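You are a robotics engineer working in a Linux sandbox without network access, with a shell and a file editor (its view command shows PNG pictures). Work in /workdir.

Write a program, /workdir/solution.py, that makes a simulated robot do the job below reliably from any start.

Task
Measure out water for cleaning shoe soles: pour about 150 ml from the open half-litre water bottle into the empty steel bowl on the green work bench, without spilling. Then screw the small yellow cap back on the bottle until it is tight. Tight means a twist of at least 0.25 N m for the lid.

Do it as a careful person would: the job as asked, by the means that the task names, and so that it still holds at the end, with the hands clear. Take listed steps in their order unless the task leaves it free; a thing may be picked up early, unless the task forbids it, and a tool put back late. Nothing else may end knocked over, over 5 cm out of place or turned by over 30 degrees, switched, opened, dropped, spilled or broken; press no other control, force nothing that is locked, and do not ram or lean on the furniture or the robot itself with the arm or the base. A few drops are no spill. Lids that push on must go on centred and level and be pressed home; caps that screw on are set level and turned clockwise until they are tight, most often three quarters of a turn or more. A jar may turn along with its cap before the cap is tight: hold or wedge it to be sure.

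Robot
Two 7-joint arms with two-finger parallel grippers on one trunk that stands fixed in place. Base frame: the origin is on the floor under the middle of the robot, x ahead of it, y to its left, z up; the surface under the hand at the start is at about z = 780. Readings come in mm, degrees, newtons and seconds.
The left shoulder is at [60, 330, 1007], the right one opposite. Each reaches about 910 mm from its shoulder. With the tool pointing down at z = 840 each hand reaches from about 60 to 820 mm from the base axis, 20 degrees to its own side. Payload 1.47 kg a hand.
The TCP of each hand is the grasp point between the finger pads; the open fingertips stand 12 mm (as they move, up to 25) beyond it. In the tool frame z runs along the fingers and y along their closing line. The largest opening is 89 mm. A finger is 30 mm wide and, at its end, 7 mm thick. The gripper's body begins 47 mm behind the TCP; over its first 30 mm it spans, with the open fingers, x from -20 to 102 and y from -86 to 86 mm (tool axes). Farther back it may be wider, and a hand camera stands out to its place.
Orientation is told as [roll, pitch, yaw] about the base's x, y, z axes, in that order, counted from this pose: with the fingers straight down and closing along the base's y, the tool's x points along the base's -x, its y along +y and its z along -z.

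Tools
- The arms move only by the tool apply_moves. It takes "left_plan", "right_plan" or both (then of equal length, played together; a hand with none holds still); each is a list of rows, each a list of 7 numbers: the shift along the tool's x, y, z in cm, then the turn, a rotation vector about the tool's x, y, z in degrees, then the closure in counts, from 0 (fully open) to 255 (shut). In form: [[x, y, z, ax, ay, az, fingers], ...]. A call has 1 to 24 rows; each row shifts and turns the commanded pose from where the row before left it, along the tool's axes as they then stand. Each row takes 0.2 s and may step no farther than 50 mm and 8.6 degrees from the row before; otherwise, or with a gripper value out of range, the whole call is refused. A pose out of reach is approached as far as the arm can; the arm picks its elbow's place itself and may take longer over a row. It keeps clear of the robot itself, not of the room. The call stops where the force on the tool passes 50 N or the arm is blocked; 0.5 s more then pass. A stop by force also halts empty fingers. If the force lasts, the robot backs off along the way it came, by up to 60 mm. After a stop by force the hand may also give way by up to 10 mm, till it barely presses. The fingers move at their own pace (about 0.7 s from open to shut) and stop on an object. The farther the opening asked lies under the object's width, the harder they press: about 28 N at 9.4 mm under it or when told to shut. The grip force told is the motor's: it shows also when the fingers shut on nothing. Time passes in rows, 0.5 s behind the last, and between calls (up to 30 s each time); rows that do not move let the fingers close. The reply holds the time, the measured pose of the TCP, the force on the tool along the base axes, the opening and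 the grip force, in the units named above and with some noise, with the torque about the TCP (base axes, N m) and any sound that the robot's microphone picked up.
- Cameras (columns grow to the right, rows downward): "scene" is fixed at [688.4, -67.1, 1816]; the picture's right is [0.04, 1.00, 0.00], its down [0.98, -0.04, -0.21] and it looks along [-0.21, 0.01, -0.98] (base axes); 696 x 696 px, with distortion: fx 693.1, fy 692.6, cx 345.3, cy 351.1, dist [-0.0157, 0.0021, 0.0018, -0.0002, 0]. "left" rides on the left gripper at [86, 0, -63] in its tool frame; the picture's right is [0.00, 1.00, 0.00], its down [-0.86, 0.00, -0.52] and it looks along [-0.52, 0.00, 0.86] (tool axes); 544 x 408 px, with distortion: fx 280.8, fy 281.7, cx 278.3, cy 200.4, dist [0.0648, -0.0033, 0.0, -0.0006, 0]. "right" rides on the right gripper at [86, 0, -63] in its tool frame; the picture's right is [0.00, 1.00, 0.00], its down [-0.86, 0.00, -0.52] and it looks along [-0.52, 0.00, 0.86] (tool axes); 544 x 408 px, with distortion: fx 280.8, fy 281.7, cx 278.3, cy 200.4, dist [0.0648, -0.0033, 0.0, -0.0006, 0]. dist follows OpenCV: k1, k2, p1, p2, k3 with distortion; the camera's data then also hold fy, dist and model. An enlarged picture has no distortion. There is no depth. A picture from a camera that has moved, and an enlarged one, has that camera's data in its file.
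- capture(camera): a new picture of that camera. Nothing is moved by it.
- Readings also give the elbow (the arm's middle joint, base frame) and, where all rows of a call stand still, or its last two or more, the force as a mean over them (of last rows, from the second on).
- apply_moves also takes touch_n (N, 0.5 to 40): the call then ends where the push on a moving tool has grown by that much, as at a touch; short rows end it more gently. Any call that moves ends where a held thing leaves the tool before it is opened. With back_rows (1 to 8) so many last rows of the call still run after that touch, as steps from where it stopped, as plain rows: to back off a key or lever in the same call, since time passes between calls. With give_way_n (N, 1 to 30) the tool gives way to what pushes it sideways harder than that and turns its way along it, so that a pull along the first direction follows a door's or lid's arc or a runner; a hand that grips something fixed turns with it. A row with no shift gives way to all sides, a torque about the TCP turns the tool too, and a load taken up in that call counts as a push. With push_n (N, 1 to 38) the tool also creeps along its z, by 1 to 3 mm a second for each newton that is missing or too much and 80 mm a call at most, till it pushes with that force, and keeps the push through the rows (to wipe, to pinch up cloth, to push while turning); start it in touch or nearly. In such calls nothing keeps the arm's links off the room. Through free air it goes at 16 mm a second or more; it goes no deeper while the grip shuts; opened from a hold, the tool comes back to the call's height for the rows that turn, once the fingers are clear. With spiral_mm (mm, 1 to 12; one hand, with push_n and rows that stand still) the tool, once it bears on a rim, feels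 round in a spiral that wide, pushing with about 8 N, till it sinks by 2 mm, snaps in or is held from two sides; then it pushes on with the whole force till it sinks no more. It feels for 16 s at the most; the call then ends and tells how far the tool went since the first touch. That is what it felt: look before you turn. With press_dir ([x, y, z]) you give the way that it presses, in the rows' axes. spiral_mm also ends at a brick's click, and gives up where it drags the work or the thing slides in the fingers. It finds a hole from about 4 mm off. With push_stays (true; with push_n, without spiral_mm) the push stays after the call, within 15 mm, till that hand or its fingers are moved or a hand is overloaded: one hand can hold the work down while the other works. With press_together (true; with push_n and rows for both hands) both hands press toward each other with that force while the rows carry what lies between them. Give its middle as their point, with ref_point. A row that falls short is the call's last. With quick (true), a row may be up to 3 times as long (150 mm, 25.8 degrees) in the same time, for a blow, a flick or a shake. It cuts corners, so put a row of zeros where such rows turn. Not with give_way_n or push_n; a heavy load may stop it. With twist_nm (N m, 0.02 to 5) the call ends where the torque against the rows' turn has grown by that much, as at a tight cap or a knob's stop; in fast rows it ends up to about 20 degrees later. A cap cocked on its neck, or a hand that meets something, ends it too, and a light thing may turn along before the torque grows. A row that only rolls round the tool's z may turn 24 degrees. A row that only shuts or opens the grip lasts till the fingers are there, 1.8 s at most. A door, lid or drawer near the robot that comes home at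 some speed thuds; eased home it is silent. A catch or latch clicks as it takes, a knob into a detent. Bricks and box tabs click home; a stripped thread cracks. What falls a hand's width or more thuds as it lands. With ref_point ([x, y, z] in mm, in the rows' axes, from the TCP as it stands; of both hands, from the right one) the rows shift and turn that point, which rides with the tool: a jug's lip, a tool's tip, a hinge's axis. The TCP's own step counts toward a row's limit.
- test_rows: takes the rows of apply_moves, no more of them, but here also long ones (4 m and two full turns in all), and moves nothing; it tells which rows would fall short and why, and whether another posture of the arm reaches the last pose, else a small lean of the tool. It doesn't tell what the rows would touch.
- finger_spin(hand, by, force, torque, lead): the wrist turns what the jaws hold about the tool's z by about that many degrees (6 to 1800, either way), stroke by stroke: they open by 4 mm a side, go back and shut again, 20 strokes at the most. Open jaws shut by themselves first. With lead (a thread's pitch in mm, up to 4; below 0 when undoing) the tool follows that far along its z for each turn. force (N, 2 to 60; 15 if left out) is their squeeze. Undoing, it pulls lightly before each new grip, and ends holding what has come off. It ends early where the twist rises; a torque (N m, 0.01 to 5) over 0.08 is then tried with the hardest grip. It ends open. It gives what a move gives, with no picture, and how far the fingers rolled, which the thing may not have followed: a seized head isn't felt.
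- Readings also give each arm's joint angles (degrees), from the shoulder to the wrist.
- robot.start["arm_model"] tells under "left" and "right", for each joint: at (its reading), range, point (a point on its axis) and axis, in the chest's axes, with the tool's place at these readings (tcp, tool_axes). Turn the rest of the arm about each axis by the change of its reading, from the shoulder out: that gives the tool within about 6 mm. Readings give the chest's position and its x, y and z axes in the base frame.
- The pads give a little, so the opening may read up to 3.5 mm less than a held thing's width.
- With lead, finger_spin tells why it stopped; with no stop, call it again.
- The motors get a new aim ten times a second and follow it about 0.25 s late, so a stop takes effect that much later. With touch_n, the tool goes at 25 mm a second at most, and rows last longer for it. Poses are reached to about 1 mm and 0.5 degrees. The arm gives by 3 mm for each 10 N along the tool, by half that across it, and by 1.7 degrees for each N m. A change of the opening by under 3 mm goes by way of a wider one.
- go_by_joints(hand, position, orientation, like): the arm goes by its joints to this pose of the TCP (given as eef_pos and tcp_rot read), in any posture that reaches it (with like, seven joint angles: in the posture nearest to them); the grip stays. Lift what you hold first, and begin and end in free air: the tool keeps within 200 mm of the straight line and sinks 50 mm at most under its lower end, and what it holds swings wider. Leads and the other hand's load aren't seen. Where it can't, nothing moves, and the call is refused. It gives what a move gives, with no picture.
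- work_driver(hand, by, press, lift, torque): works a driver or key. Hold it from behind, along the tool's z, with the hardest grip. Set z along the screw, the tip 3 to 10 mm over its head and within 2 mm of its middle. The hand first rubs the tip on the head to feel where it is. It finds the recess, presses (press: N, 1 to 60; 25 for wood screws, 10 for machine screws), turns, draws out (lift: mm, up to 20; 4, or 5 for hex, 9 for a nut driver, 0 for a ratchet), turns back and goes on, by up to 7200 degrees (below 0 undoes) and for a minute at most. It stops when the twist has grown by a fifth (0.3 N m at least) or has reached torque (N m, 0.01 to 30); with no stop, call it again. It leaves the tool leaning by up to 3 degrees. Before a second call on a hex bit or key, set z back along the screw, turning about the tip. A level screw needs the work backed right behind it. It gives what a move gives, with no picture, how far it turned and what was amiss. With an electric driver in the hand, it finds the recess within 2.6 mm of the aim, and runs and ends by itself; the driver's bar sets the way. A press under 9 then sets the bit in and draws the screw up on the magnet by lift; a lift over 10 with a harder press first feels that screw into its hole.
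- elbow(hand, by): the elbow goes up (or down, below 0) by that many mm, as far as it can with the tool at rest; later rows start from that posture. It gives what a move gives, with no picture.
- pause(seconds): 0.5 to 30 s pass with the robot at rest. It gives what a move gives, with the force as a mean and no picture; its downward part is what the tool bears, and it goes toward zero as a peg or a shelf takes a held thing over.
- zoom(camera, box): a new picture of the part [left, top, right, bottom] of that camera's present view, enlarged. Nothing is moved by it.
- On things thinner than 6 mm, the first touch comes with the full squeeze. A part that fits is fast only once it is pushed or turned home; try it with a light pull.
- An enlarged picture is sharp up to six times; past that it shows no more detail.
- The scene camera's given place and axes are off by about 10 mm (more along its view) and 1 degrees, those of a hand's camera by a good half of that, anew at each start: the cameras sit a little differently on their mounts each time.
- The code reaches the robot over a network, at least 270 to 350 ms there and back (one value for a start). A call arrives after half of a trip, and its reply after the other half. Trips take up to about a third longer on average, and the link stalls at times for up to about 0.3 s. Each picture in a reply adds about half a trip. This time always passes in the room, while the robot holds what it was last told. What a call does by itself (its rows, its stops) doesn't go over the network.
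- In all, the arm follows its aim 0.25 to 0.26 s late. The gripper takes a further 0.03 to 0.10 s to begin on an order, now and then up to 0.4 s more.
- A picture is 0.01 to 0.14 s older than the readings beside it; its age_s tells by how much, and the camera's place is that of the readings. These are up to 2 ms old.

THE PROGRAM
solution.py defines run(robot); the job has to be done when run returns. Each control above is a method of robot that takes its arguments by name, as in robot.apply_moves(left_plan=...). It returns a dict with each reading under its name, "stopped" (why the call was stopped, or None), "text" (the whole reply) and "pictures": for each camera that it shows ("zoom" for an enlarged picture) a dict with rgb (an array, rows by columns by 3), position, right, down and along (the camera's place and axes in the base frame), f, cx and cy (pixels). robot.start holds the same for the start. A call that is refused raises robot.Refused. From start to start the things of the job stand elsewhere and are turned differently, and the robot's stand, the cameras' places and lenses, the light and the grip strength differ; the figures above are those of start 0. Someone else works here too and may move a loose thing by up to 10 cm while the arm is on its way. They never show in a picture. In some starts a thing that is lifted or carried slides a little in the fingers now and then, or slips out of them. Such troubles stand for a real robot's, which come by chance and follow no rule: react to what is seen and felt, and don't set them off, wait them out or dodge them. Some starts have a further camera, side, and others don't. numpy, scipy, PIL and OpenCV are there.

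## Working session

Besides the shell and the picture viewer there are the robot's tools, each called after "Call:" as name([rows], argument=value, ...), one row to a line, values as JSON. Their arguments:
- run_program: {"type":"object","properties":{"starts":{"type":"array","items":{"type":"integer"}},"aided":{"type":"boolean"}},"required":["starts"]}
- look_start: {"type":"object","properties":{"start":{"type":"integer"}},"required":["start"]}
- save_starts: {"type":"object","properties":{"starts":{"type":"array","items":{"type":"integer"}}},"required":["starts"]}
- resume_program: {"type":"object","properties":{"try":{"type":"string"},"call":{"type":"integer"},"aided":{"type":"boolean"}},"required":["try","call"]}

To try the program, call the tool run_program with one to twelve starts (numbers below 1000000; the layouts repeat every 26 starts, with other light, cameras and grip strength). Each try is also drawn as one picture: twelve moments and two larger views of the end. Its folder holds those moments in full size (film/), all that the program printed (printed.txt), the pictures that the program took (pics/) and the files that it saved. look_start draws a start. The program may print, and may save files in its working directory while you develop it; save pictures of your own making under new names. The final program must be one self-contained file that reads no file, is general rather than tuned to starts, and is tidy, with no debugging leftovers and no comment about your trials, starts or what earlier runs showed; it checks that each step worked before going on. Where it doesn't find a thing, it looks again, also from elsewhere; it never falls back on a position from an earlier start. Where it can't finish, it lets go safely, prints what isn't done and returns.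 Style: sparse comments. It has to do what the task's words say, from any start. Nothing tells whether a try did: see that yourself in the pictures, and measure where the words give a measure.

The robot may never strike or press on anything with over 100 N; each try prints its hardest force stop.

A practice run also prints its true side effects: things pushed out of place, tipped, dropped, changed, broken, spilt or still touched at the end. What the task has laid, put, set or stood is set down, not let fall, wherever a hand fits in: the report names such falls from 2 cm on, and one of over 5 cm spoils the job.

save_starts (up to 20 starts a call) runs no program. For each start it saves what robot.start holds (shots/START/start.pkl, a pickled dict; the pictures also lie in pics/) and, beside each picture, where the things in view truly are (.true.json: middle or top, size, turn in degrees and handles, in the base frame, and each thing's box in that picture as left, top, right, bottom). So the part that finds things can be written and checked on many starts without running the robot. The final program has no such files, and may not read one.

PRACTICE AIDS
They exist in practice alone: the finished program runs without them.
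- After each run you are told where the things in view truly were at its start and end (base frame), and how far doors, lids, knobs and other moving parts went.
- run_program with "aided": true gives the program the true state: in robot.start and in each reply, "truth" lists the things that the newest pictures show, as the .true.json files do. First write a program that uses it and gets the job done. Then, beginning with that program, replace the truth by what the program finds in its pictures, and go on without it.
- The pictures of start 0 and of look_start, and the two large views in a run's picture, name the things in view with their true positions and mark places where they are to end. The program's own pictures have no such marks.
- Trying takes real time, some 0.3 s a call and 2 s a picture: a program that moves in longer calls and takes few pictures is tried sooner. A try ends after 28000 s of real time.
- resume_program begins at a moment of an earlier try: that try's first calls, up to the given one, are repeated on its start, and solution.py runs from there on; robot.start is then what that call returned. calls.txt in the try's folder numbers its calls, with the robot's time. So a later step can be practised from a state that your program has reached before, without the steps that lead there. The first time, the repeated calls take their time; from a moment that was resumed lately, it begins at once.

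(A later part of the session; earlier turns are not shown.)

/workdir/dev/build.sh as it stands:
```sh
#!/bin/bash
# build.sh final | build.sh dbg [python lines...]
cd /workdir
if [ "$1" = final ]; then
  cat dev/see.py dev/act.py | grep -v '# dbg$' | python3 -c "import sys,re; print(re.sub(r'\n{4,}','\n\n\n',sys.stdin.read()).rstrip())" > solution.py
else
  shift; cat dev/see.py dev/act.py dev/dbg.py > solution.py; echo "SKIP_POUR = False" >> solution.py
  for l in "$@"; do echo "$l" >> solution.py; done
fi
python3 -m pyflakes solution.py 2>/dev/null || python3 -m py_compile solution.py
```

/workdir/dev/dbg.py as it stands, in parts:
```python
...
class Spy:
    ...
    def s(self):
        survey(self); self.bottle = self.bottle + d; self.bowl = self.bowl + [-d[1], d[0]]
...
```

Call:
run_program(starts=[85,86,87,88,89,90,91,92,93,94,95,96])

```text
start 85: the program ran to its end; ended at 318 s after 100 calls; force stops 0; side effects: none; picture: runs/030_start85/film.png
truly, at the start (base frame, mm): water bottle middle [818.0, -110.0, 886.0], turned -38.0 degrees; steel water bowl middle [735.0, 160.0, 813.0], turned -136.0 degrees
truly, at the end (base frame, mm): water bottle middle [626.0, -17.0, 886.0], turned -37.0 degrees; steel water bowl middle [735.0, 160.0, 813.0], turned -136.0 degrees; lid middle [626.0, -17.0, 990.0], turned 20.0 degrees
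truly, parts that move: right bench drawer slides from 0 (shut) to 330 (open) mm: 0 at the start, 0 to 0 on the way, 0 at the end; right small cupboard door turns from 0 (shut) to 112 (open) degrees: 0 at the start, 0 to 0 on the way, 0 at the end; left small cupboard door turns from 0 (shut) to 112 (open) degrees: 0 at the start, 0 to 0 on the way, 0 at the end; middle bench drawer slides from 0 (shut) to 330 (open) mm: 0 at the start, 0 to 0 on the way, 0 at the end
Poured 147 ml by weight.
The cap is screwed down tight.

start 86: the program ran to its end; ended at 332 s after 115 calls; force stops 0; side effects: none; picture: runs/030_start86/film.png
truly, at the start (base frame, mm): water bottle middle [701.0, -60.0, 886.0], turned -79.0 degrees; steel water bowl middle [707.0, 271.0, 813.0], turned 56.0 degrees
truly, at the end (base frame, mm): water bottle middle [674.0, -144.0, 886.0], turned -74.0 degrees; steel water bowl middle [707.0, 271.0, 813.0], turned 56.0 degrees; lid middle [674.0, -144.0, 990.0], turned 4.0 degrees
truly, parts that move: right bench drawer slides from 0 (shut) to 330 (open) mm: 0 at the start, 0 to 0 on the way, 0 at the end; right small cupboard door turns from 0 (shut) to 112 (open) degrees: 0 at the start, 0 to 0 on the way, 0 at the end; middle bench drawer slides from 0 (shut) to 330 (open) mm: 0 at the start, 0 to 0 on the way, 0 at the end; left small cupboard door turns from 0 (shut) to 112 (open) degrees: 0 at the start, 0 to 0 on the way, 0 at the end
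Poured 151 ml by weight.
The cap is screwed down tight.

start 87: the program ran to its end; ended at 396 s after 130 calls; force stops 0; side effects: none; picture: runs/030_start87/film.png
truly, at the start (base frame, mm): water bottle middle [858.0, 50.0, 886.0], turned -83.0 degrees; steel water bowl middle [743.0, 485.0, 813.0], turned 170.0 degrees
truly, at the end (base frame, mm): water bottle middle [671.0, -135.0, 886.0], turned -102.0 degrees; steel water bowl middle [743.0, 485.0, 813.0], turned 170.0 degrees; lid middle [671.0, -135.0, 990.0], turned 6.0 degrees
truly, parts that move: right bench drawer slides from 0 (shut) to 330 (open) mm: 0 at the start, 0 to 0 on the way, 0 at the end; right small cupboard door turns from 0 (shut) to 112 (open) degrees: 0 at the start, 0 to 0 on the way, 0 at the end; left small cupboard door turns from 0 (shut) to 112 (open) degrees: 0 at the start, 0 to 0 on the way, 0 at the end; middle bench drawer slides from 0 (shut) to 330 (open) mm: 0 at the start, 0 to 0 on the way, 0 at the end
Poured 150 ml by weight.
The cap is screwed down tight.

start 88: the program ran to its end; ended at 520 s after 236 calls; force stops 0; side effects: bottle/cap on the floor; picture: runs/030_start88/film.png
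truly, at the start (base frame, mm): water bottle middle [786.0, 237.0, 886.0], turned -29.0 degrees; steel water bowl middle [689.0, 498.0, 813.0], turned -129.0 degrees
truly, at the end (base frame, mm): water bottle middle [680.0, 332.0, 886.0], turned -24.0 degrees; steel water bowl middle [689.0, 498.0, 813.0], turned -129.0 degrees
truly, parts that move: middle bench drawer slides from 0 (shut) to 330 (open) mm: 0 at the start, 0 to 0 on the way, 0 at the end; right bench drawer slides from 0 (shut) to 330 (open) mm: 0 at the start, 0 to 0 on the way, 0 at the end; left small cupboard door turns from 0 (shut) to 112 (open) degrees: 0 at the start, 0 to 0 on the way, 0 at the end; right small cupboard door turns from 0 (shut) to 112 (open) degrees: 0 at the start, 0 to 0 on the way, 0 at the end
Poured 149 ml by weight.
Trying again: the right hand lost its hold.
Trying again: the right hand lost its hold.
Not done: screwing the cap on, because the cap is nowhere to be seen.

start 89: the program ran to its end; ended at 393 s after 145 calls; force stops 0; side effects: none; picture: runs/030_start89/film.png
truly, at the start (base frame, mm): water bottle middle [809.0, -50.0, 886.0], turned -109.0 degrees; steel water bowl middle [726.0, 232.0, 813.0], turned 120.0 degrees
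truly, at the end (base frame, mm): water bottle middle [690.0, -210.0, 886.0], turned -132.0 degrees; steel water bowl middle [726.0, 232.0, 813.0], turned 120.0 degrees; lid middle [690.0, -210.0, 990.0], turned -7.0 degrees
truly, parts that move: right bench drawer slides from 0 (shut) to 330 (open) mm: 0 at the start, 0 to 0 on the way, 0 at the end; right small cupboard door turns from 0 (shut) to 112 (open) degrees: 0 at the start, 0 to 0 on the way, 0 at the end; middle bench drawer slides from 0 (shut) to 330 (open) mm: 0 at the start, 0 to 0 on the way, 0 at the end
Trying again: the bottle can't be brought where it should be.
Poured 159 ml by weight.
The cap is screwed down tight.

start 90: the program ran to its end; ended at 333 s after 104 calls; force stops 0; side effects: none; picture: runs/030_start90/film.png
truly, at the start (base frame, mm): water bottle middle [749.0, -129.0, 886.0], turned 44.0 degrees; steel water bowl middle [711.0, 262.0, 813.0], turned 53.0 degrees; lid middle [470.0, -130.0, 786.0], turned -90.0 degrees
truly, at the end (base frame, mm): water bottle middle [506.0, 79.0, 886.0], turned 54.0 degrees; steel water bowl middle [711.0, 262.0, 813.0], turned 53.0 degrees; lid middle [506.0, 79.0, 990.0], turned 23.0 degrees; sole brush middle [650.0, -283.0, 797.0], turned -70.0 degrees
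truly, parts that move: right small cupboard door turns from 0 (shut) to 112 (open) degrees: 0 at the start, 0 to 0 on the way, 0 at the end; left small cupboard door turns from 0 (shut) to 112 (open) degrees: 0 at the start, 0 to 0 on the way, 0 at the end
Poured 167 ml by weight.
The cap is screwed down tight.

start 91: the program ran to its end; ended at 520 s after 221 calls; force stops 0; side effects: none; picture: runs/030_start91/film.png
truly, at the start (base frame, mm): water bottle middle [631.0, -111.0, 886.0], turned -161.0 degrees; steel water bowl middle [736.0, 297.0, 813.0], turned 125.0 degrees
truly, at the end (base frame, mm): water bottle middle [622.0, -22.0, 886.0], turned -158.0 degrees; steel water bowl middle [736.0, 297.0, 813.0], turned 125.0 degrees; lid middle [622.0, -22.0, 990.0], turned 19.0 degrees; sole brush middle [791.0, -330.0, 797.0], turned -70.0 degrees
truly, parts that move: right bench drawer slides from 0 (shut) to 330 (open) mm: 0 at the start, 0 to 0 on the way, 0 at the end; right small cupboard door turns from 0 (shut) to 112 (open) degrees: 0 at the start, 0 to 0 on the way, 0 at the end; middle bench drawer slides from 0 (shut) to 330 (open) mm: 0 at the start, 0 to 0 on the way, 0 at the end; left small cupboard door turns from 0 (shut) to 112 (open) degrees: 0 at the start, 0 to 0 on the way, 0 at the end
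Trying again: the left arm can't get where it should.
Poured 152 ml by weight.
The cap is screwed down tight.

start 92: the program ran to its end; ended at 535 s after 224 calls; force stops 0; side effects: none; picture: runs/030_start92/film.png
truly, at the start (base frame, mm): water bottle middle [693.0, -99.0, 886.0], turned -108.0 degrees; steel water bowl middle [706.0, 151.0, 813.0], turned 2.0 degrees
truly, at the end (base frame, mm): water bottle middle [694.0, -213.0, 886.0], turned -136.0 degrees; steel water bowl middle [706.0, 151.0, 813.0], turned 2.0 degrees; lid middle [694.0, -213.0, 990.0], turned -4.0 degrees
truly, parts that move: right bench drawer slides from 0 (shut) to 330 (open) mm: 0 at the start, 0 to 0 on the way, 0 at the end; right small cupboard door turns from 0 (shut) to 112 (open) degrees: 0 at the start, 0 to 0 on the way, 0 at the end; left small cupboard door turns from 0 (shut) to 112 (open) degrees: 0 at the start, 0 to 0 on the way, 0 at the end
Poured 161 ml by weight.
Trying again: the bottle isn't between the fingers.
Trying again: the bottle isn't between the fingers.
Trying again: the bottle isn't between the fingers.
The cap is screwed down tight.

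start 93: the program ran to its end; ended at 352 s after 116 calls; force stops 0; side effects: none; picture: runs/030_start93/film.png
truly, at the start (base frame, mm): water bottle middle [694.0, -12.0, 886.0], turned 103.0 degrees; steel water bowl middle [718.0, 250.0, 813.0], turned -26.0 degrees
truly, at the end (base frame, mm): water bottle middle [671.0, -145.0, 886.0], turned 96.0 degrees; steel water bowl middle [718.0, 250.0, 813.0], turned -26.0 degrees; lid middle [671.0, -145.0, 990.0], turned 4.0 degrees
truly, parts that move: right bench drawer slides from 0 (shut) to 330 (open) mm: 0 at the start, 0 to 0 on the way, 0 at the end; right small cupboard door turns from 0 (shut) to 112 (open) degrees: 0 at the start, 0 to 0 on the way, 0 at the end; middle bench drawer slides from 0 (shut) to 330 (open) mm: 0 at the start, 0 to 0 on the way, 0 at the end; left small cupboard door turns from 0 (shut) to 112 (open) degrees: 0 at the start, 0 to 0 on the way, 0 at the end
Poured 160 ml by weight.
The cap is screwed down tight.

start 94: the program ran to its end; ended at 385 s after 129 calls; force stops 0; side effects: none; picture: runs/030_start94/film.png
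truly, at the start (base frame, mm): water bottle middle [694.0, 107.0, 886.0], turned -93.0 degrees; steel water bowl middle [834.0, 335.0, 813.0], turned 73.0 degrees
truly, at the end (base frame, mm): water bottle middle [692.0, -214.0, 886.0], turned -106.0 degrees; steel water bowl middle [834.0, 335.0, 813.0], turned 73.0 degrees; lid middle [692.0, -214.0, 990.0], turned 5.0 degrees
truly, parts that move: right bench drawer slides from 0 (shut) to 330 (open) mm: 0 at the start, 0 to 0 on the way, 0 at the end; middle bench drawer slides from 0 (shut) to 330 (open) mm: 0 at the start, 0 to 0 on the way, 0 at the end; left small cupboard door turns from 0 (shut) to 112 (open) degrees: 0 at the start, 0 to 0 on the way, 0 at the end; right small cupboard door turns from 0 (shut) to 112 (open) degrees: 0 at the start, 0 to 0 on the way, 0 at the end
Poured 157 ml by weight.
The cap is screwed down tight.

start 95: the program ran to its end; ended at 365 s after 123 calls; force stops 0; side effects: none; picture: runs/030_start95/film.png
truly, at the start (base frame, mm): water bottle middle [781.0, 141.0, 886.0], turned 79.0 degrees; steel water bowl middle [926.0, 388.0, 813.0], turned -75.0 degrees
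truly, at the end (base frame, mm): water bottle middle [670.0, -170.0, 886.0], turned 53.0 degrees; steel water bowl middle [926.0, 388.0, 813.0], turned -75.0 degrees; lid middle [670.0, -170.0, 990.0], turned -3.0 degrees
truly, parts that move: right bench drawer slides from 0 (shut) to 330 (open) mm: 0 at the start, 0 to 0 on the way, 0 at the end; middle bench drawer slides from 0 (shut) to 330 (open) mm: 0 at the start, 0 to 0 on the way, 0 at the end; right small cupboard door turns from 0 (shut) to 112 (open) degrees: 0 at the start, 0 to 0 on the way, 0 at the end; left small cupboard door turns from 0 (shut) to 112 (open) degrees: 0 at the start, 0 to 0 on the way, 0 at the end
Poured 153 ml by weight.
The cap is screwed down tight.

start 96: the program ran to its end; ended at 432 s after 163 calls; force stops 0; side effects: none; picture: runs/030_start96/film.png
truly, at the start (base frame, mm): water bottle middle [852.0, -118.0, 886.0], turned 97.0 degrees; steel water bowl middle [747.0, 332.0, 813.0], turned 88.0 degrees
truly, at the end (base frame, mm): water bottle middle [695.0, -213.0, 886.0], turned 94.0 degrees; steel water bowl middle [747.0, 332.0, 813.0], turned 88.0 degrees; lid middle [695.0, -213.0, 990.0], turned -4.0 degrees
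truly, parts that move: right bench drawer slides from 0 (shut) to 330 (open) mm: 0 at the start, 0 to 0 on the way, 0 at the end; right small cupboard door turns from 0 (shut) to 112 (open) degrees: 0 at the start, 0 to 0 on the way, 0 at the end; middle bench drawer slides from 0 (shut) to 330 (open) mm: 0 at the start, 0 to 0 on the way, 0 at the end; left small cupboard door turns from 0 (shut) to 112 (open) degrees: 0 at the start, 0 to 0 on the way, 0 at the end
Poured 153 ml by weight.
The cap is screwed down tight.
```

```bash
cd /workdir && cp solution.py dev/solution_030.py; ls runs/030_start88 runs/030_start88/pics | head -100; cut -c1-170 runs/030_start88/calls.txt | sed -n 60,240p
```

```text
runs/030_start88:
calls.txt
film
film.png
pics
printed.txt
solution.py

runs/030_start88/pics:
000_left.json
000_left.png
000_right.json
000_right.png
000_scene.json
000_scene.png
000_side.json
000_side.png
002_left.json
002_left.png
005_right.json
005_right.png
007_right.json
007_right.png
010_right.json
010_right.png
014_right.json
014_right.png
017_left.json
017_left.png
020_left.json
020_left.png
022_left.json
022_left.png
025_left.json
025_left.png
030_left.json
030_left.png
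032_left.json
032_left.png
035_left.json
035_left.png
038_right.json
038_right.png
040_left.json
040_left.png
042_right.json
042_right.png
046_left.json
046_left.png
049_left.json
049_left.png
052_left.json
052_left.png
053_right.json
053_right.png
059_left.json
059_left.png
060_right.json
060_right.png
066_left.json
066_left.png
067_right.json
067_right.png
073_left.json
073_left.png
074_right.json
074_right.png
079_left.json
079_left.png
082_left.json
082_left.png
085_left.json
085_left.png
087_right.json
087_right.png
089_left.json
089_left.png
091_left.json
091_left.png
097_left.json
097_left.png
109_right.json
109_right.png
111_right.json
111_right.png
113_right.json
113_right.png
121_right.json
121_right.png
162_right.json
162_right.png
164_right.json
164_right.png
166_right.json
166_right.png
181_right.json
181_right.png
186_right.json
186_right.png
189_left.json
60 210.3 s capture
61 214.5 s apply_moves
62 219.8 s apply_moves
63 220.2 s capture
64 247.3 s pause
65 247.7 s capture
66 253.2 s apply_moves
67 253.5 s capture
68 255.3 s apply_moves
69 255.6 s capture
70 258.4 s apply_moves
71 258.8 s capture
72 261.4 s apply_moves
73 265.3 s apply_moves
74 266.8 s apply_moves
75 268.3 s apply_moves
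76 268.6 s capture
77 270.9 s apply_moves
78 273.0 s apply_moves
79 274.9 s go_by_joints
80 275.2 s test_rows
81 275.6 s test_rows
82 275.9 s test_rows
83 276.3 s test_rows
84 276.6 s test_rows
85 280.3 s apply_moves
86 282.4 s apply_moves
87 282.9 s capture
88 285.2 s apply_moves
89 285.6 s capture
90 288.2 s apply_moves
91 288.6 s capture
92 289.9 s apply_moves
93 291.9 s apply_moves
94 293.6 s apply_moves
95 297.8 s apply_moves
96 300.2 s go_by_joints
97 302.5 s apply_moves
98 302.8 s capture
99 305.1 s apply_moves
100 306.9 s go_by_joints
101 307.2 s test_rows
102 307.6 s test_rows
103 308.0 s test_rows
104 308.4 s test_rows
105 308.7 s test_rows
106 309.1 s test_rows
107 309.5 s test_rows
108 309.9 s test_rows
109 310.2 s test_rows
110 310.6 s test_rows
111 310.9 s test_rows
112 311.3 s test_rows
113 311.7 s test_rows
114 312.0 s test_rows
115 312.4 s test_rows
116 312.7 s test_rows
117 313.2 s test_rows
118 313.5 s test_rows
119 313.9 s test_rows
120 314.2 s test_rows
121 314.6 s test_rows
122 315.0 s test_rows
123 315.3 s test_rows
124 315.7 s test_rows
125 316.1 s test_rows
126 316.4 s test_rows
127 316.8 s test_rows
128 317.1 s test_rows
129 317.4 s test_rows
130 318.9 s apply_moves
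131 320.7 s apply_moves
132 322.9 s apply_moves
133 324.4 s apply_moves
134 327.1 s apply_moves
135 331.5 s apply_moves
136 333.6 s apply_moves
137 334.0 s capture
138 336.3 s apply_moves
139 336.6 s capture
140 339.1 s apply_moves
141 339.4 s capture
142 340.8 s apply_moves
143 342.2 s apply_moves
144 343.9 s apply_moves
145 344.3 s test_rows
146 348.2 s apply_moves
147 349.2 s apply_moves
148 350.8 s apply_moves
149 354.3 s apply_moves
150 355.5 s apply_moves
151 359.2 s apply_moves
152 361.7 s go_by_joints
153 365.2 s apply_moves
154 365.6 s capture
155 366.9 s apply_moves
156 367.9 s apply_moves
157 369.0 s apply_moves
158 373.8 s apply_moves
159 374.2 s capture
160 374.9 s test_rows
161 377.5 s apply_moves
162 377.9 s capture
163 379.7 s apply_moves
164 380.1 s capture
165 382.1 s apply_moves
166 382.5 s capture
167 385.2 s apply_moves
168 385.5 s capture
169 387.7 s apply_moves
170 388.8 s apply_moves
171 391.6 s go_by_joints
172 392.0 s test_rows
173 394.9 s apply_moves
174 396.9 s apply_moves
175 397.3 s capture
176 399.6 s apply_moves
177 400.0 s capture
178 402.5 s apply_moves
179 402.9 s capture
180 404.1 s apply_moves
181 406.1 s apply_moves
182 407.8 s apply_moves
183 411.4 s apply_moves
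184 413.5 s apply_moves
185 414.6 s go_by_joints
186 417.3 s go_by_joints
187 420.0 s apply_moves
188 420.4 s capture
189 422.5 s apply_moves
190 422.8 s capture
191 425.7 s apply_moves
192 426.1 s capture
193 429.2 s apply_moves
194 429.6 s capture
195 433.9 s apply_moves
196 434.3 s capture
197 439.4 s apply_moves
198 439.8 s capture
199 445.7 s apply_moves
200 446.2 s capture
201 448.9 s apply_moves
202 449.3 s capture
203 451.4 s apply_moves
204 451.7 s capture
205 454.7 s apply_moves
206 455.1 s capture
207 458.2 s apply_moves
208 458.6 s capture
209 462.9 s apply_moves
210 463.2 s capture
211 468.4 s apply_moves
212 468.8 s capture
213 474.7 s apply_moves
214 475.1 s capture
215 476.6 s apply_moves
216 478.4 s apply_moves
217 480.6 s apply_moves
218 482.1 s apply_moves
219 483.1 s apply_moves
220 485.9 s apply_moves
221 487.7 s apply_moves
222 488.1 s capture
223 491.2 s apply_moves
224 491.6 s capture
225 494.8 s apply_moves
226 495.1 s capture
227 499.5 s apply_moves
228 499.8 s capture
229 505.0 s apply_moves
230 505.4 s capture
231 511.4 s apply_moves
232 511.7 s capture
233 513.1 s apply_moves
234 517.5 s go_by_joints
235 518.5 s apply_moves
236 519.6 s apply_moves
```

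View /workdir/runs/030_start88/film.png

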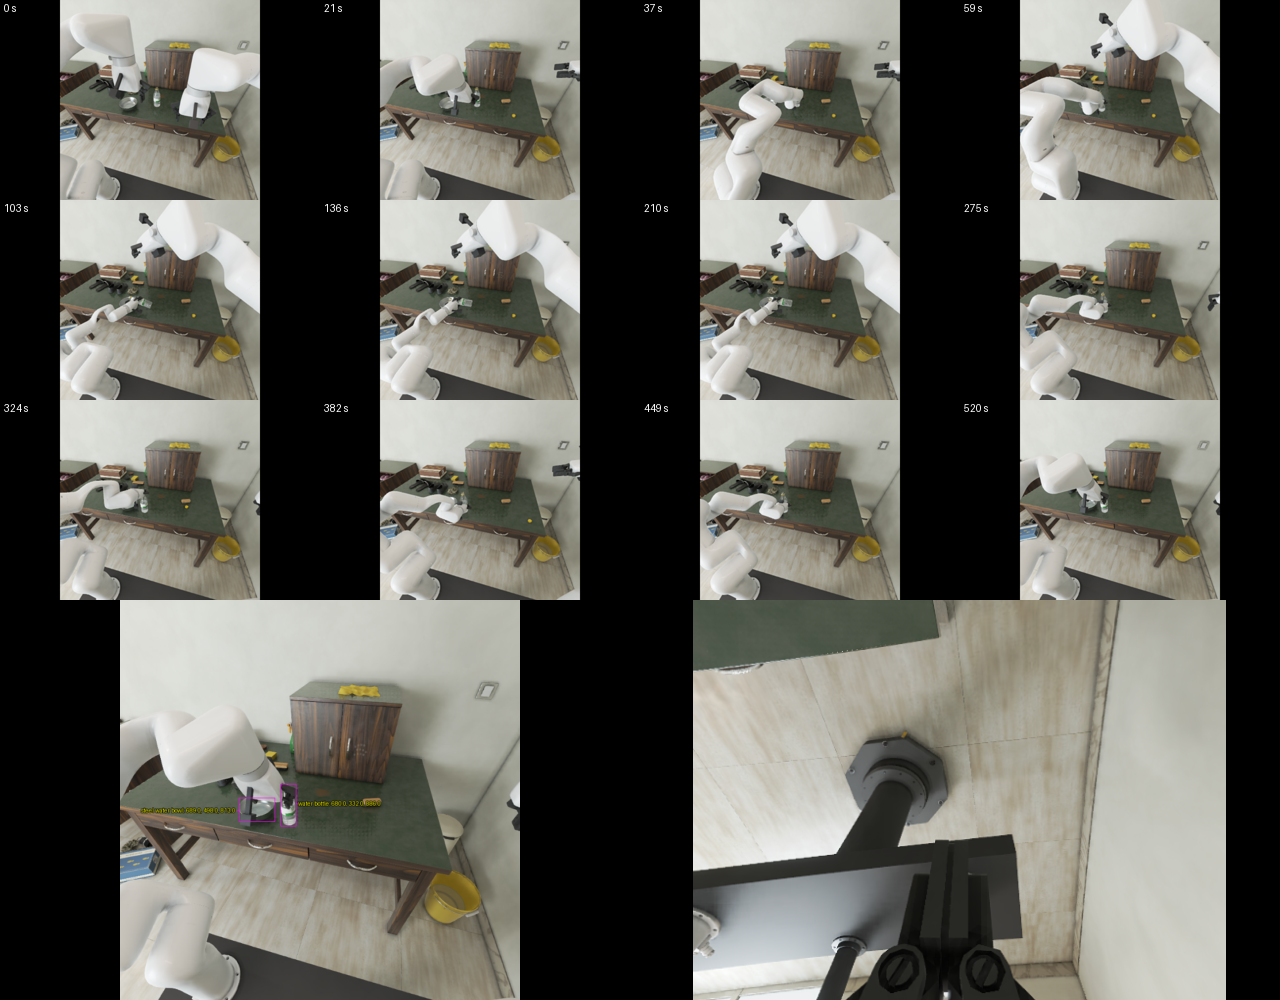

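```bash
cd /workdir && python3 - <<'E'
import json,glob,cv2,numpy as np
fs=sorted(glob.glob('runs/030_start88/pics/*_right.png'))
sel=[f for f in fs if int(f.split('/')[-1][:3])>=105][:16]
ims=[]
for f in sel:
    j=json.load(open(f[:-3]+'json'))
    print(f.split('/')[-1], np.round(j['position']), np.round(j['along'],2))
    im=cv2.resize(cv2.imread(f),(408,306)); cv2.putText(im,f.split('/')[-1][:3],(5,20),0,0.7,(0,0,255),2); ims.append(im)
while len(ims)%4: ims.append(ims[0]*0)
cv2.imwrite('view/s.jpg',np.vstack([np.hstack(ims[i:i+4]) for i in range(0,len(ims),4)]))
E
cat dev/layouts.py | head -40; cat dev/dbg.py
```

```text
109_right.png [ 784. -109.  999.] [-0.31 -0.1  -0.95]
111_right.png [ 785. -110.  925.] [-0.31 -0.1  -0.95]
113_right.png [ 785. -110.  889.] [-0.31 -0.1  -0.95]
121_right.png [ 469. -205. 1487.] [ 0.3   0.09 -0.95]
162_right.png [ 834.  -59. 1026.] [ 0.22  0.08 -0.97]
164_right.png [835. -59. 950.] [ 0.23  0.08 -0.97]
166_right.png [834. -59. 915.] [ 0.23  0.08 -0.97]
181_right.png [ 595. -246. 1404.] [ 0.14 -0.03 -0.99]
186_right.png [ 564. -272. 1402.] [ 0.12  0.64 -0.76]
203_right.png [ 774. -258.  981.] [-0.51 -0.05 -0.86]
205_right.png [ 776. -259.  906.] [-0.52 -0.05 -0.86]
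208_right.png [ 776. -258.  871.] [-0.52 -0.05 -0.86]
217_right.png [ 493. -287. 1486.] [ 0.25  0.02 -0.97]
219_right.png [ 594. -245. 1404.] [ 0.14 -0.04 -0.99]
222_right.png [ 474. -378. 1366.] [ 0.31  0.16 -0.94]
224_right.png [ 563. -254. 1406.] [ 0.16  0.49 -0.85]
from geo import truth
CAP=[(420,-180),(670,-130),(720,-130),(720,-180),(670,-130),(670,-230),(670,-180),(670,-230),(720,-180),(720,-180),(720,-130),(770,-230),(470,-130),(670,-230),(770,-180),(720,-180),(770,-180),(720,-130),(770,-130),(420,-280),(670,-130),(720,-230),(670,-130),(670,-230),(670,-180),(770,-180)]
LAY=[dict(cap=CAP[i],edge=CAP[i][0]-140,bottle=truth(i)['water bottle']['centre'][:2],bowl=truth(i)['steel water bowl']['centre'][:2]) for i in range(26)]


# ---- debugging harness (not in the final build)
import pickle, traceback
np.set_printoptions(precision=1, suppress=True, linewidth=200)
TRUTH, SHOTS, CLOCK = {}, [], [0]
def note(*a):
    a = [round(float(x), 2) if isinstance(x, (float, np.floating)) else x for x in a]
    with open("dbg.txt", "a") as f: print(f"{CLOCK[0]:.0f}", *a, DBG if DBG else "", file=f)
    DBG.clear()
def truth(name):
    t = TRUTH.get(name); return t and (t["centre"], t.get("foot_top_z"), t["yaw"], t["tilt"])
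def err(xy, name):
    if xy is None or name not in TRUTH: return xy
    return xy[:2] - TRUTH[name]["centre"][:2]
def err3(p, name): return p - TRUTH[name]["centre"] if name in TRUTH else p
def extra(r): return {k[:40]: (v[:110] if isinstance(v, str) else v) for k, v in r.items() if not any(k.endswith(x) for x in ('eef_pos','tcp_rot','wrist_force','wrist_torque','opening','finger_force','angles','elbow','position','axes','truth','text','pictures','time_s','tilt')) and v is not None and 'allow' not in k and 'mean' not in k and not k.startswith('stopped ')}
def keep(hand, picture):
    import inspect
    tag = inspect.stack()[2].function
    e = dict(tag=tag, cam=hand.name, pic=picture, truth=dict(TRUTH), mount=vars(hand.mount).copy(), opening=hand.opening, load=hand.load, width=hand.width, t=CLOCK[0], q=hand.reply[hand.name + "_joint angles"])
    with open("shots.pkl", "ab") as f: pickle.dump(e, f)
    return View(picture, hand.mount, hand.opening)
SEAT_ERROR = []
def EXPERIMENT(job): pass
def draw_map(job, view):
    im = np.nan_to_num(sample(view.rgb, view.project(at_height(GRID, 0)))).clip(0, 255); B = job.bench
    im[B.clutter] = im[B.clutter] * .4 + [150, 0, 0]; im[(B.margin > 0) & (B.margin < 5)] = [0, 255, 255]
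    for p, rr in ((job.bottle, 32), (job.bowl, 86), (job.cap, 16)): im[abs(norm(GRID - p) - rr) < 2.5] = [0, 0, 255]
    cv2.imwrite(f"map_{CLOCK[0]:03.0f}.png", im.astype(np.uint8)[::-1, ::-1, ::-1])
class Spy:
    def __init__(s, r): s.r = r; s.start = r.start; s.Refused = r.Refused; s.see(r.start)
    def see(s, r):
        for t in r.get("truth", []): TRUTH[t["name"]] = t
        CLOCK[0] = r.get("time_s", CLOCK[0]); return r
    def __getattr__(s, n):
        def call(**k):
            r = s.see(getattr(s.r, n)(**k))
            with open("trace.txt", "a") as f:
                if "left_eef_pos" in r:
                    print(f"{CLOCK[0]:.0f}", n[:5], "".join(a[0] for a in k if a.endswith("plan")), *[x for h in ("left", "right") for x in (h[0].upper(), np.round(r[h + "_eef_pos"]).astype(int), np.array(r[h + "_wrist_force"]), r[h + "_opening"])],
                          {a: b for a, b in r.items() if "sound" in a or "heard" in a or "micro" in a} or "", file=f)
                elif r.get("truth"): print(f"{CLOCK[0]:.0f}", "    ", [(t["name"][-6:], t["centre"], t["tilt"]) for t in r["truth"] if t["name"] in ("water bottle", "lid")], file=f)
            return r
        return call
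_run = run
def run(robot):
    try: _run(Spy(robot))
    except Exception:
        note(traceback.format_exc()); print(traceback.format_exc()[-400:])
def FLIP_TEST(n=1):
    global shows_hollow
    real, flip, done = shows_hollow, Job.flip_cap, []
    shows_hollow = lambda v, c: real(v, c) or len(done) < n
    Job.flip_cap = lambda self, h: (flip(self, h), done.append(1))
    Job.pour = lambda self: None
def GRIP_TEST(cases):
    def run(self):
        hand = self.right; self.point_down(); hand.closure = AJAR
        hand.go([620, -230, 1050]); hand.look()
        for lean, fwd, low in cases:
            cap = np.array(truth("lid")[0][:2]); way = azimuth(cap - hand.shoulder)
            place, axes = self.cap_grasp(at_height(cap, 0), way, lean); place = place + circle(fwd, way) - low * UP
            hand.closure = AJAR
            hand.go(place + 60 * UP, axes); hand.go(place, axes, mm=8); hand.grip(SHUT); out = [hand.opening, hand.reply["right_wrist_force"][2]]
            for h in (0, 15, 60, 20, 60, 20, 60, 5):
                hand.go(place + h * UP, axes, mm=25); hand.look_at_fingertips(); t = truth("lid")
                out.append((np.round((np.array(t[0]) - hand.measured[0]) @ hand.measured[1]).astype(int)[[0, 2]].tolist(), t[3], hand.opening))
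                if hand.opening < 25: break
            note(lean, fwd, low, *out)
            hand.grip(AJAR); hand.go(place + 60 * UP, axes); hand.look()
    Job.run = run; Job.let_go = lambda s: None
def SIDE_TEST(yaws):
    """stands the cap on its side several times, turned by these angles, and lets the program recover"""
    Job.pour = lambda self: None
    def experiment(job):
        if not yaws: return
        yaw = yaws.pop(0); hand = job.right; job.way_to_cap = lambda f=Job.way_to_cap: (f(job)[0] + yaw, f(job)[1])
        job.upturned = True; job.leave_bottle(job.left); job.put_cap_down(); job.point_down(); h = job.flipping_heading(job.cap); job.upturned = False
        job.take_cap(h, FLIPPING_LEAN); p, a = hand.pose(); hand.hold(hand.width, (p + CAP_H / 2 * UP, a))
        hand.go(at_height(job.cap, 40), yawed(h) @ turn([0, 90, 0])); job.lay_cap(CAP_R)
        note("stood", h, hand.look() and truth("lid")); hand.grip(AJAR); hand.try_go(hand.measured[0] + 60 * UP); hand.try_go(*job.cap_grasp(at_height(job.cap, 90), h, 0))
        raise Setback("test")
    globals()["EXPERIMENT"] = experiment
def MOVED_TEST(d):
    """pretends that the three things were moved after they were seen"""
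    survey, fetch = Job.survey, Job.get_cap; d = np.array(d, float); done = []
    def s(self):
        survey(self); self.bottle = self.bottle + d; self.bowl = self.bowl + [-d[1], d[0]]
    def g(self):
        if not done: done.append(1); self.cap = self.cap + [d[1], -d[0]]
        return fetch(self)
    Job.survey, Job.get_cap = s, g
def DROP_TEST(which):
    """lets the bottle go at the start of these move_bottle calls (upright ones only)"""
    move, n = Job.move_bottle, [0]
    def m(self, hand, place, axes):
        if tilt_of(hand.pose()[1]) < 10 and tilt_of(axes) < 10:
            n[0] += 1
            if n[0] in which: note("DROP"); hand.closure = OPEN
        return move(self, hand, place, axes)
    Job.move_bottle = m
```

View /workdir/view/s.jpg

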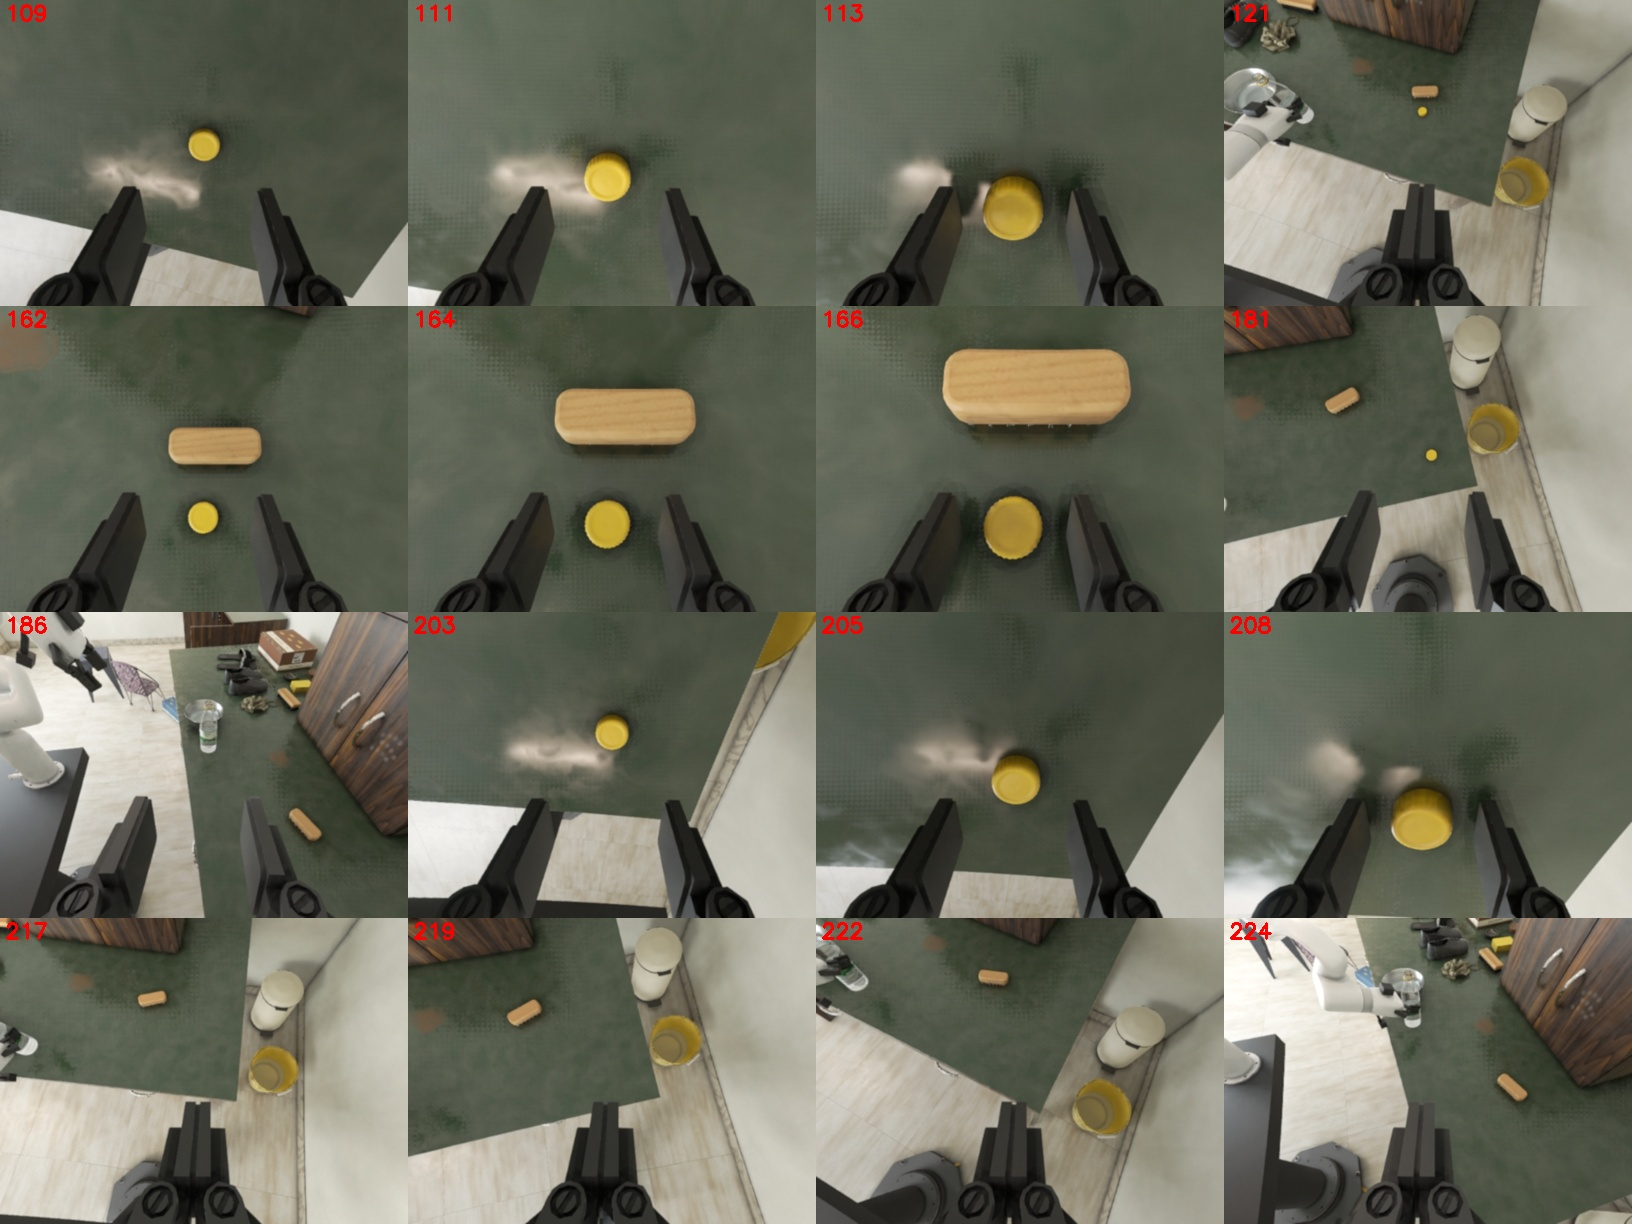

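```bash
cd /workdir && dev/build.sh dbg && echo ok
```

```text
ok
```

Call:
run_program(starts=[89,90,91,92], aided=true)

```text
start 89: the program ran to its end; ended at 406 s after 163 calls; force stops 0; side effects: none; picture: runs/031_start89/film.png
truly, at the start (base frame, mm): water bottle middle [809.0, -50.0, 886.0], turned -109.0 degrees; steel water bowl middle [726.0, 232.0, 813.0], turned 120.0 degrees
truly, at the end (base frame, mm): water bottle middle [691.0, -212.0, 886.0], turned -130.0 degrees; steel water bowl middle [726.0, 232.0, 813.0], turned 120.0 degrees; lid middle [691.0, -212.0, 990.0], turned -5.0 degrees
truly, parts that move: right bench drawer slides from 0 (shut) to 330 (open) mm: 0 at the start, 0 to 0 on the way, 0 at the end; right small cupboard door turns from 0 (shut) to 112 (open) degrees: 0 at the start, 0 to 0 on the way, 0 at the end; middle bench drawer slides from 0 (shut) to 330 (open) mm: 0 at the start, 0 to 0 on the way, 0 at the end
Trying again: the bottle can't be brought where it should be.
Trying again: the bottle can't be brought where it should be.
Poured 148 ml by weight.
The cap is screwed down tight.

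start 90: the program ran to its end; ended at 360 s after 109 calls; force stops 0; side effects: none; picture: runs/031_start90/film.png
truly, at the start (base frame, mm): water bottle middle [749.0, -129.0, 886.0], turned 44.0 degrees; steel water bowl middle [711.0, 262.0, 813.0], turned 53.0 degrees; lid middle [470.0, -130.0, 786.0], turned -90.0 degrees
truly, at the end (base frame, mm): water bottle middle [507.0, 81.0, 886.0], turned 49.0 degrees; steel water bowl middle [711.0, 262.0, 813.0], turned 53.0 degrees; lid middle [507.0, 81.0, 990.0], turned 18.0 degrees; sole brush middle [650.0, -283.0, 797.0], turned -70.0 degrees
truly, parts that move: right small cupboard door turns from 0 (shut) to 112 (open) degrees: 0 at the start, 0 to 0 on the way, 0 at the end; left small cupboard door turns from 0 (shut) to 112 (open) degrees: 0 at the start, 0 to 0 on the way, 0 at the end
Poured 162 ml by weight.
The cap is screwed down tight.

start 91: the program ran to its end; ended at 345 s after 108 calls; force stops 0; side effects: none; picture: runs/031_start91/film.png
truly, at the start (base frame, mm): water bottle middle [631.0, -111.0, 886.0], turned -161.0 degrees; steel water bowl middle [736.0, 297.0, 813.0], turned 125.0 degrees
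truly, at the end (base frame, mm): water bottle middle [622.0, -21.0, 886.0], turned -158.0 degrees; steel water bowl middle [736.0, 297.0, 813.0], turned 125.0 degrees; lid middle [622.0, -21.0, 990.0], turned 16.0 degrees; sole brush middle [791.0, -330.0, 797.0], turned -70.0 degrees
truly, parts that move: right bench drawer slides from 0 (shut) to 330 (open) mm: 0 at the start, 0 to 0 on the way, 0 at the end; right small cupboard door turns from 0 (shut) to 112 (open) degrees: 0 at the start, 0 to 0 on the way, 0 at the end; middle bench drawer slides from 0 (shut) to 330 (open) mm: 0 at the start, 0 to 0 on the way, 0 at the end; left small cupboard door turns from 0 (shut) to 112 (open) degrees: 0 at the start, 0 to 0 on the way, 0 at the end
Poured 146 ml by weight.
The cap is screwed down tight.

start 92: the program ran to its end; ended at 788 s after 450 calls; force stops 0; side effects: bottle/cap is still touched; picture: runs/031_start92/film.png
truly, at the start (base frame, mm): water bottle middle [693.0, -99.0, 886.0], turned -108.0 degrees; steel water bowl middle [706.0, 151.0, 813.0], turned 2.0 degrees
truly, at the end (base frame, mm): water bottle middle [810.0, 8.0, 886.0], turned -78.0 degrees; steel water bowl middle [705.0, 150.0, 813.0], turned 2.0 degrees; lid middle [683.0, -254.0, 1086.0], turned -45.0 degrees; sole brush middle [853.0, -280.0, 797.0], turned -70.0 degrees
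truly, parts that move: right bench drawer slides from 0 (shut) to 330 (open) mm: 0 at the start, 0 to 0 on the way, 0 at the end; right small cupboard door turns from 0 (shut) to 112 (open) degrees: 0 at the start, 0 to 0 on the way, 0 at the end; left small cupboard door turns from 0 (shut) to 112 (open) degrees: 0 at the start, 0 to 0 on the way, 0 at the end; middle bench drawer slides from 0 (shut) to 330 (open) mm: 0 at the start, 0 to 0 on the way, 0 at the end
Poured 159 ml by weight.
Trying again: the right hand lost its hold.
Trying again: the right hand lost its hold.
Trying again: the right hand lost its hold.
Trying again: the right hand lost its hold.
Trying again: the bottle can't be brought where it should be.
Trying again: the bottle can't be brought where it should be.
Trying again: the bottle can't be brought where it should be.
Trying again: the bottle can't be brought where it should be.
Trying again: the bottle can't be brought where it should be.
Trying again: the bottle can't be brought where it should be.
Trying again: the bottle can't be brought where it should be.
Trying again: the bottle can't be brought where it should be.
Trying again: the bottle can't be brought where it should be.
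Trying again: the bottle can't be brought where it should be.
Trying again: the bottle can't be brought where it should be.
Trying again: the bottle can't be brought where it should be.
Trying again: the bottle can't be brought where it should be.
Trying again: the bottle can't be brought where it should be.
Not done: screwing the cap on, because the cap won't go on.
While letting go: the right arm can't get where it should.
```

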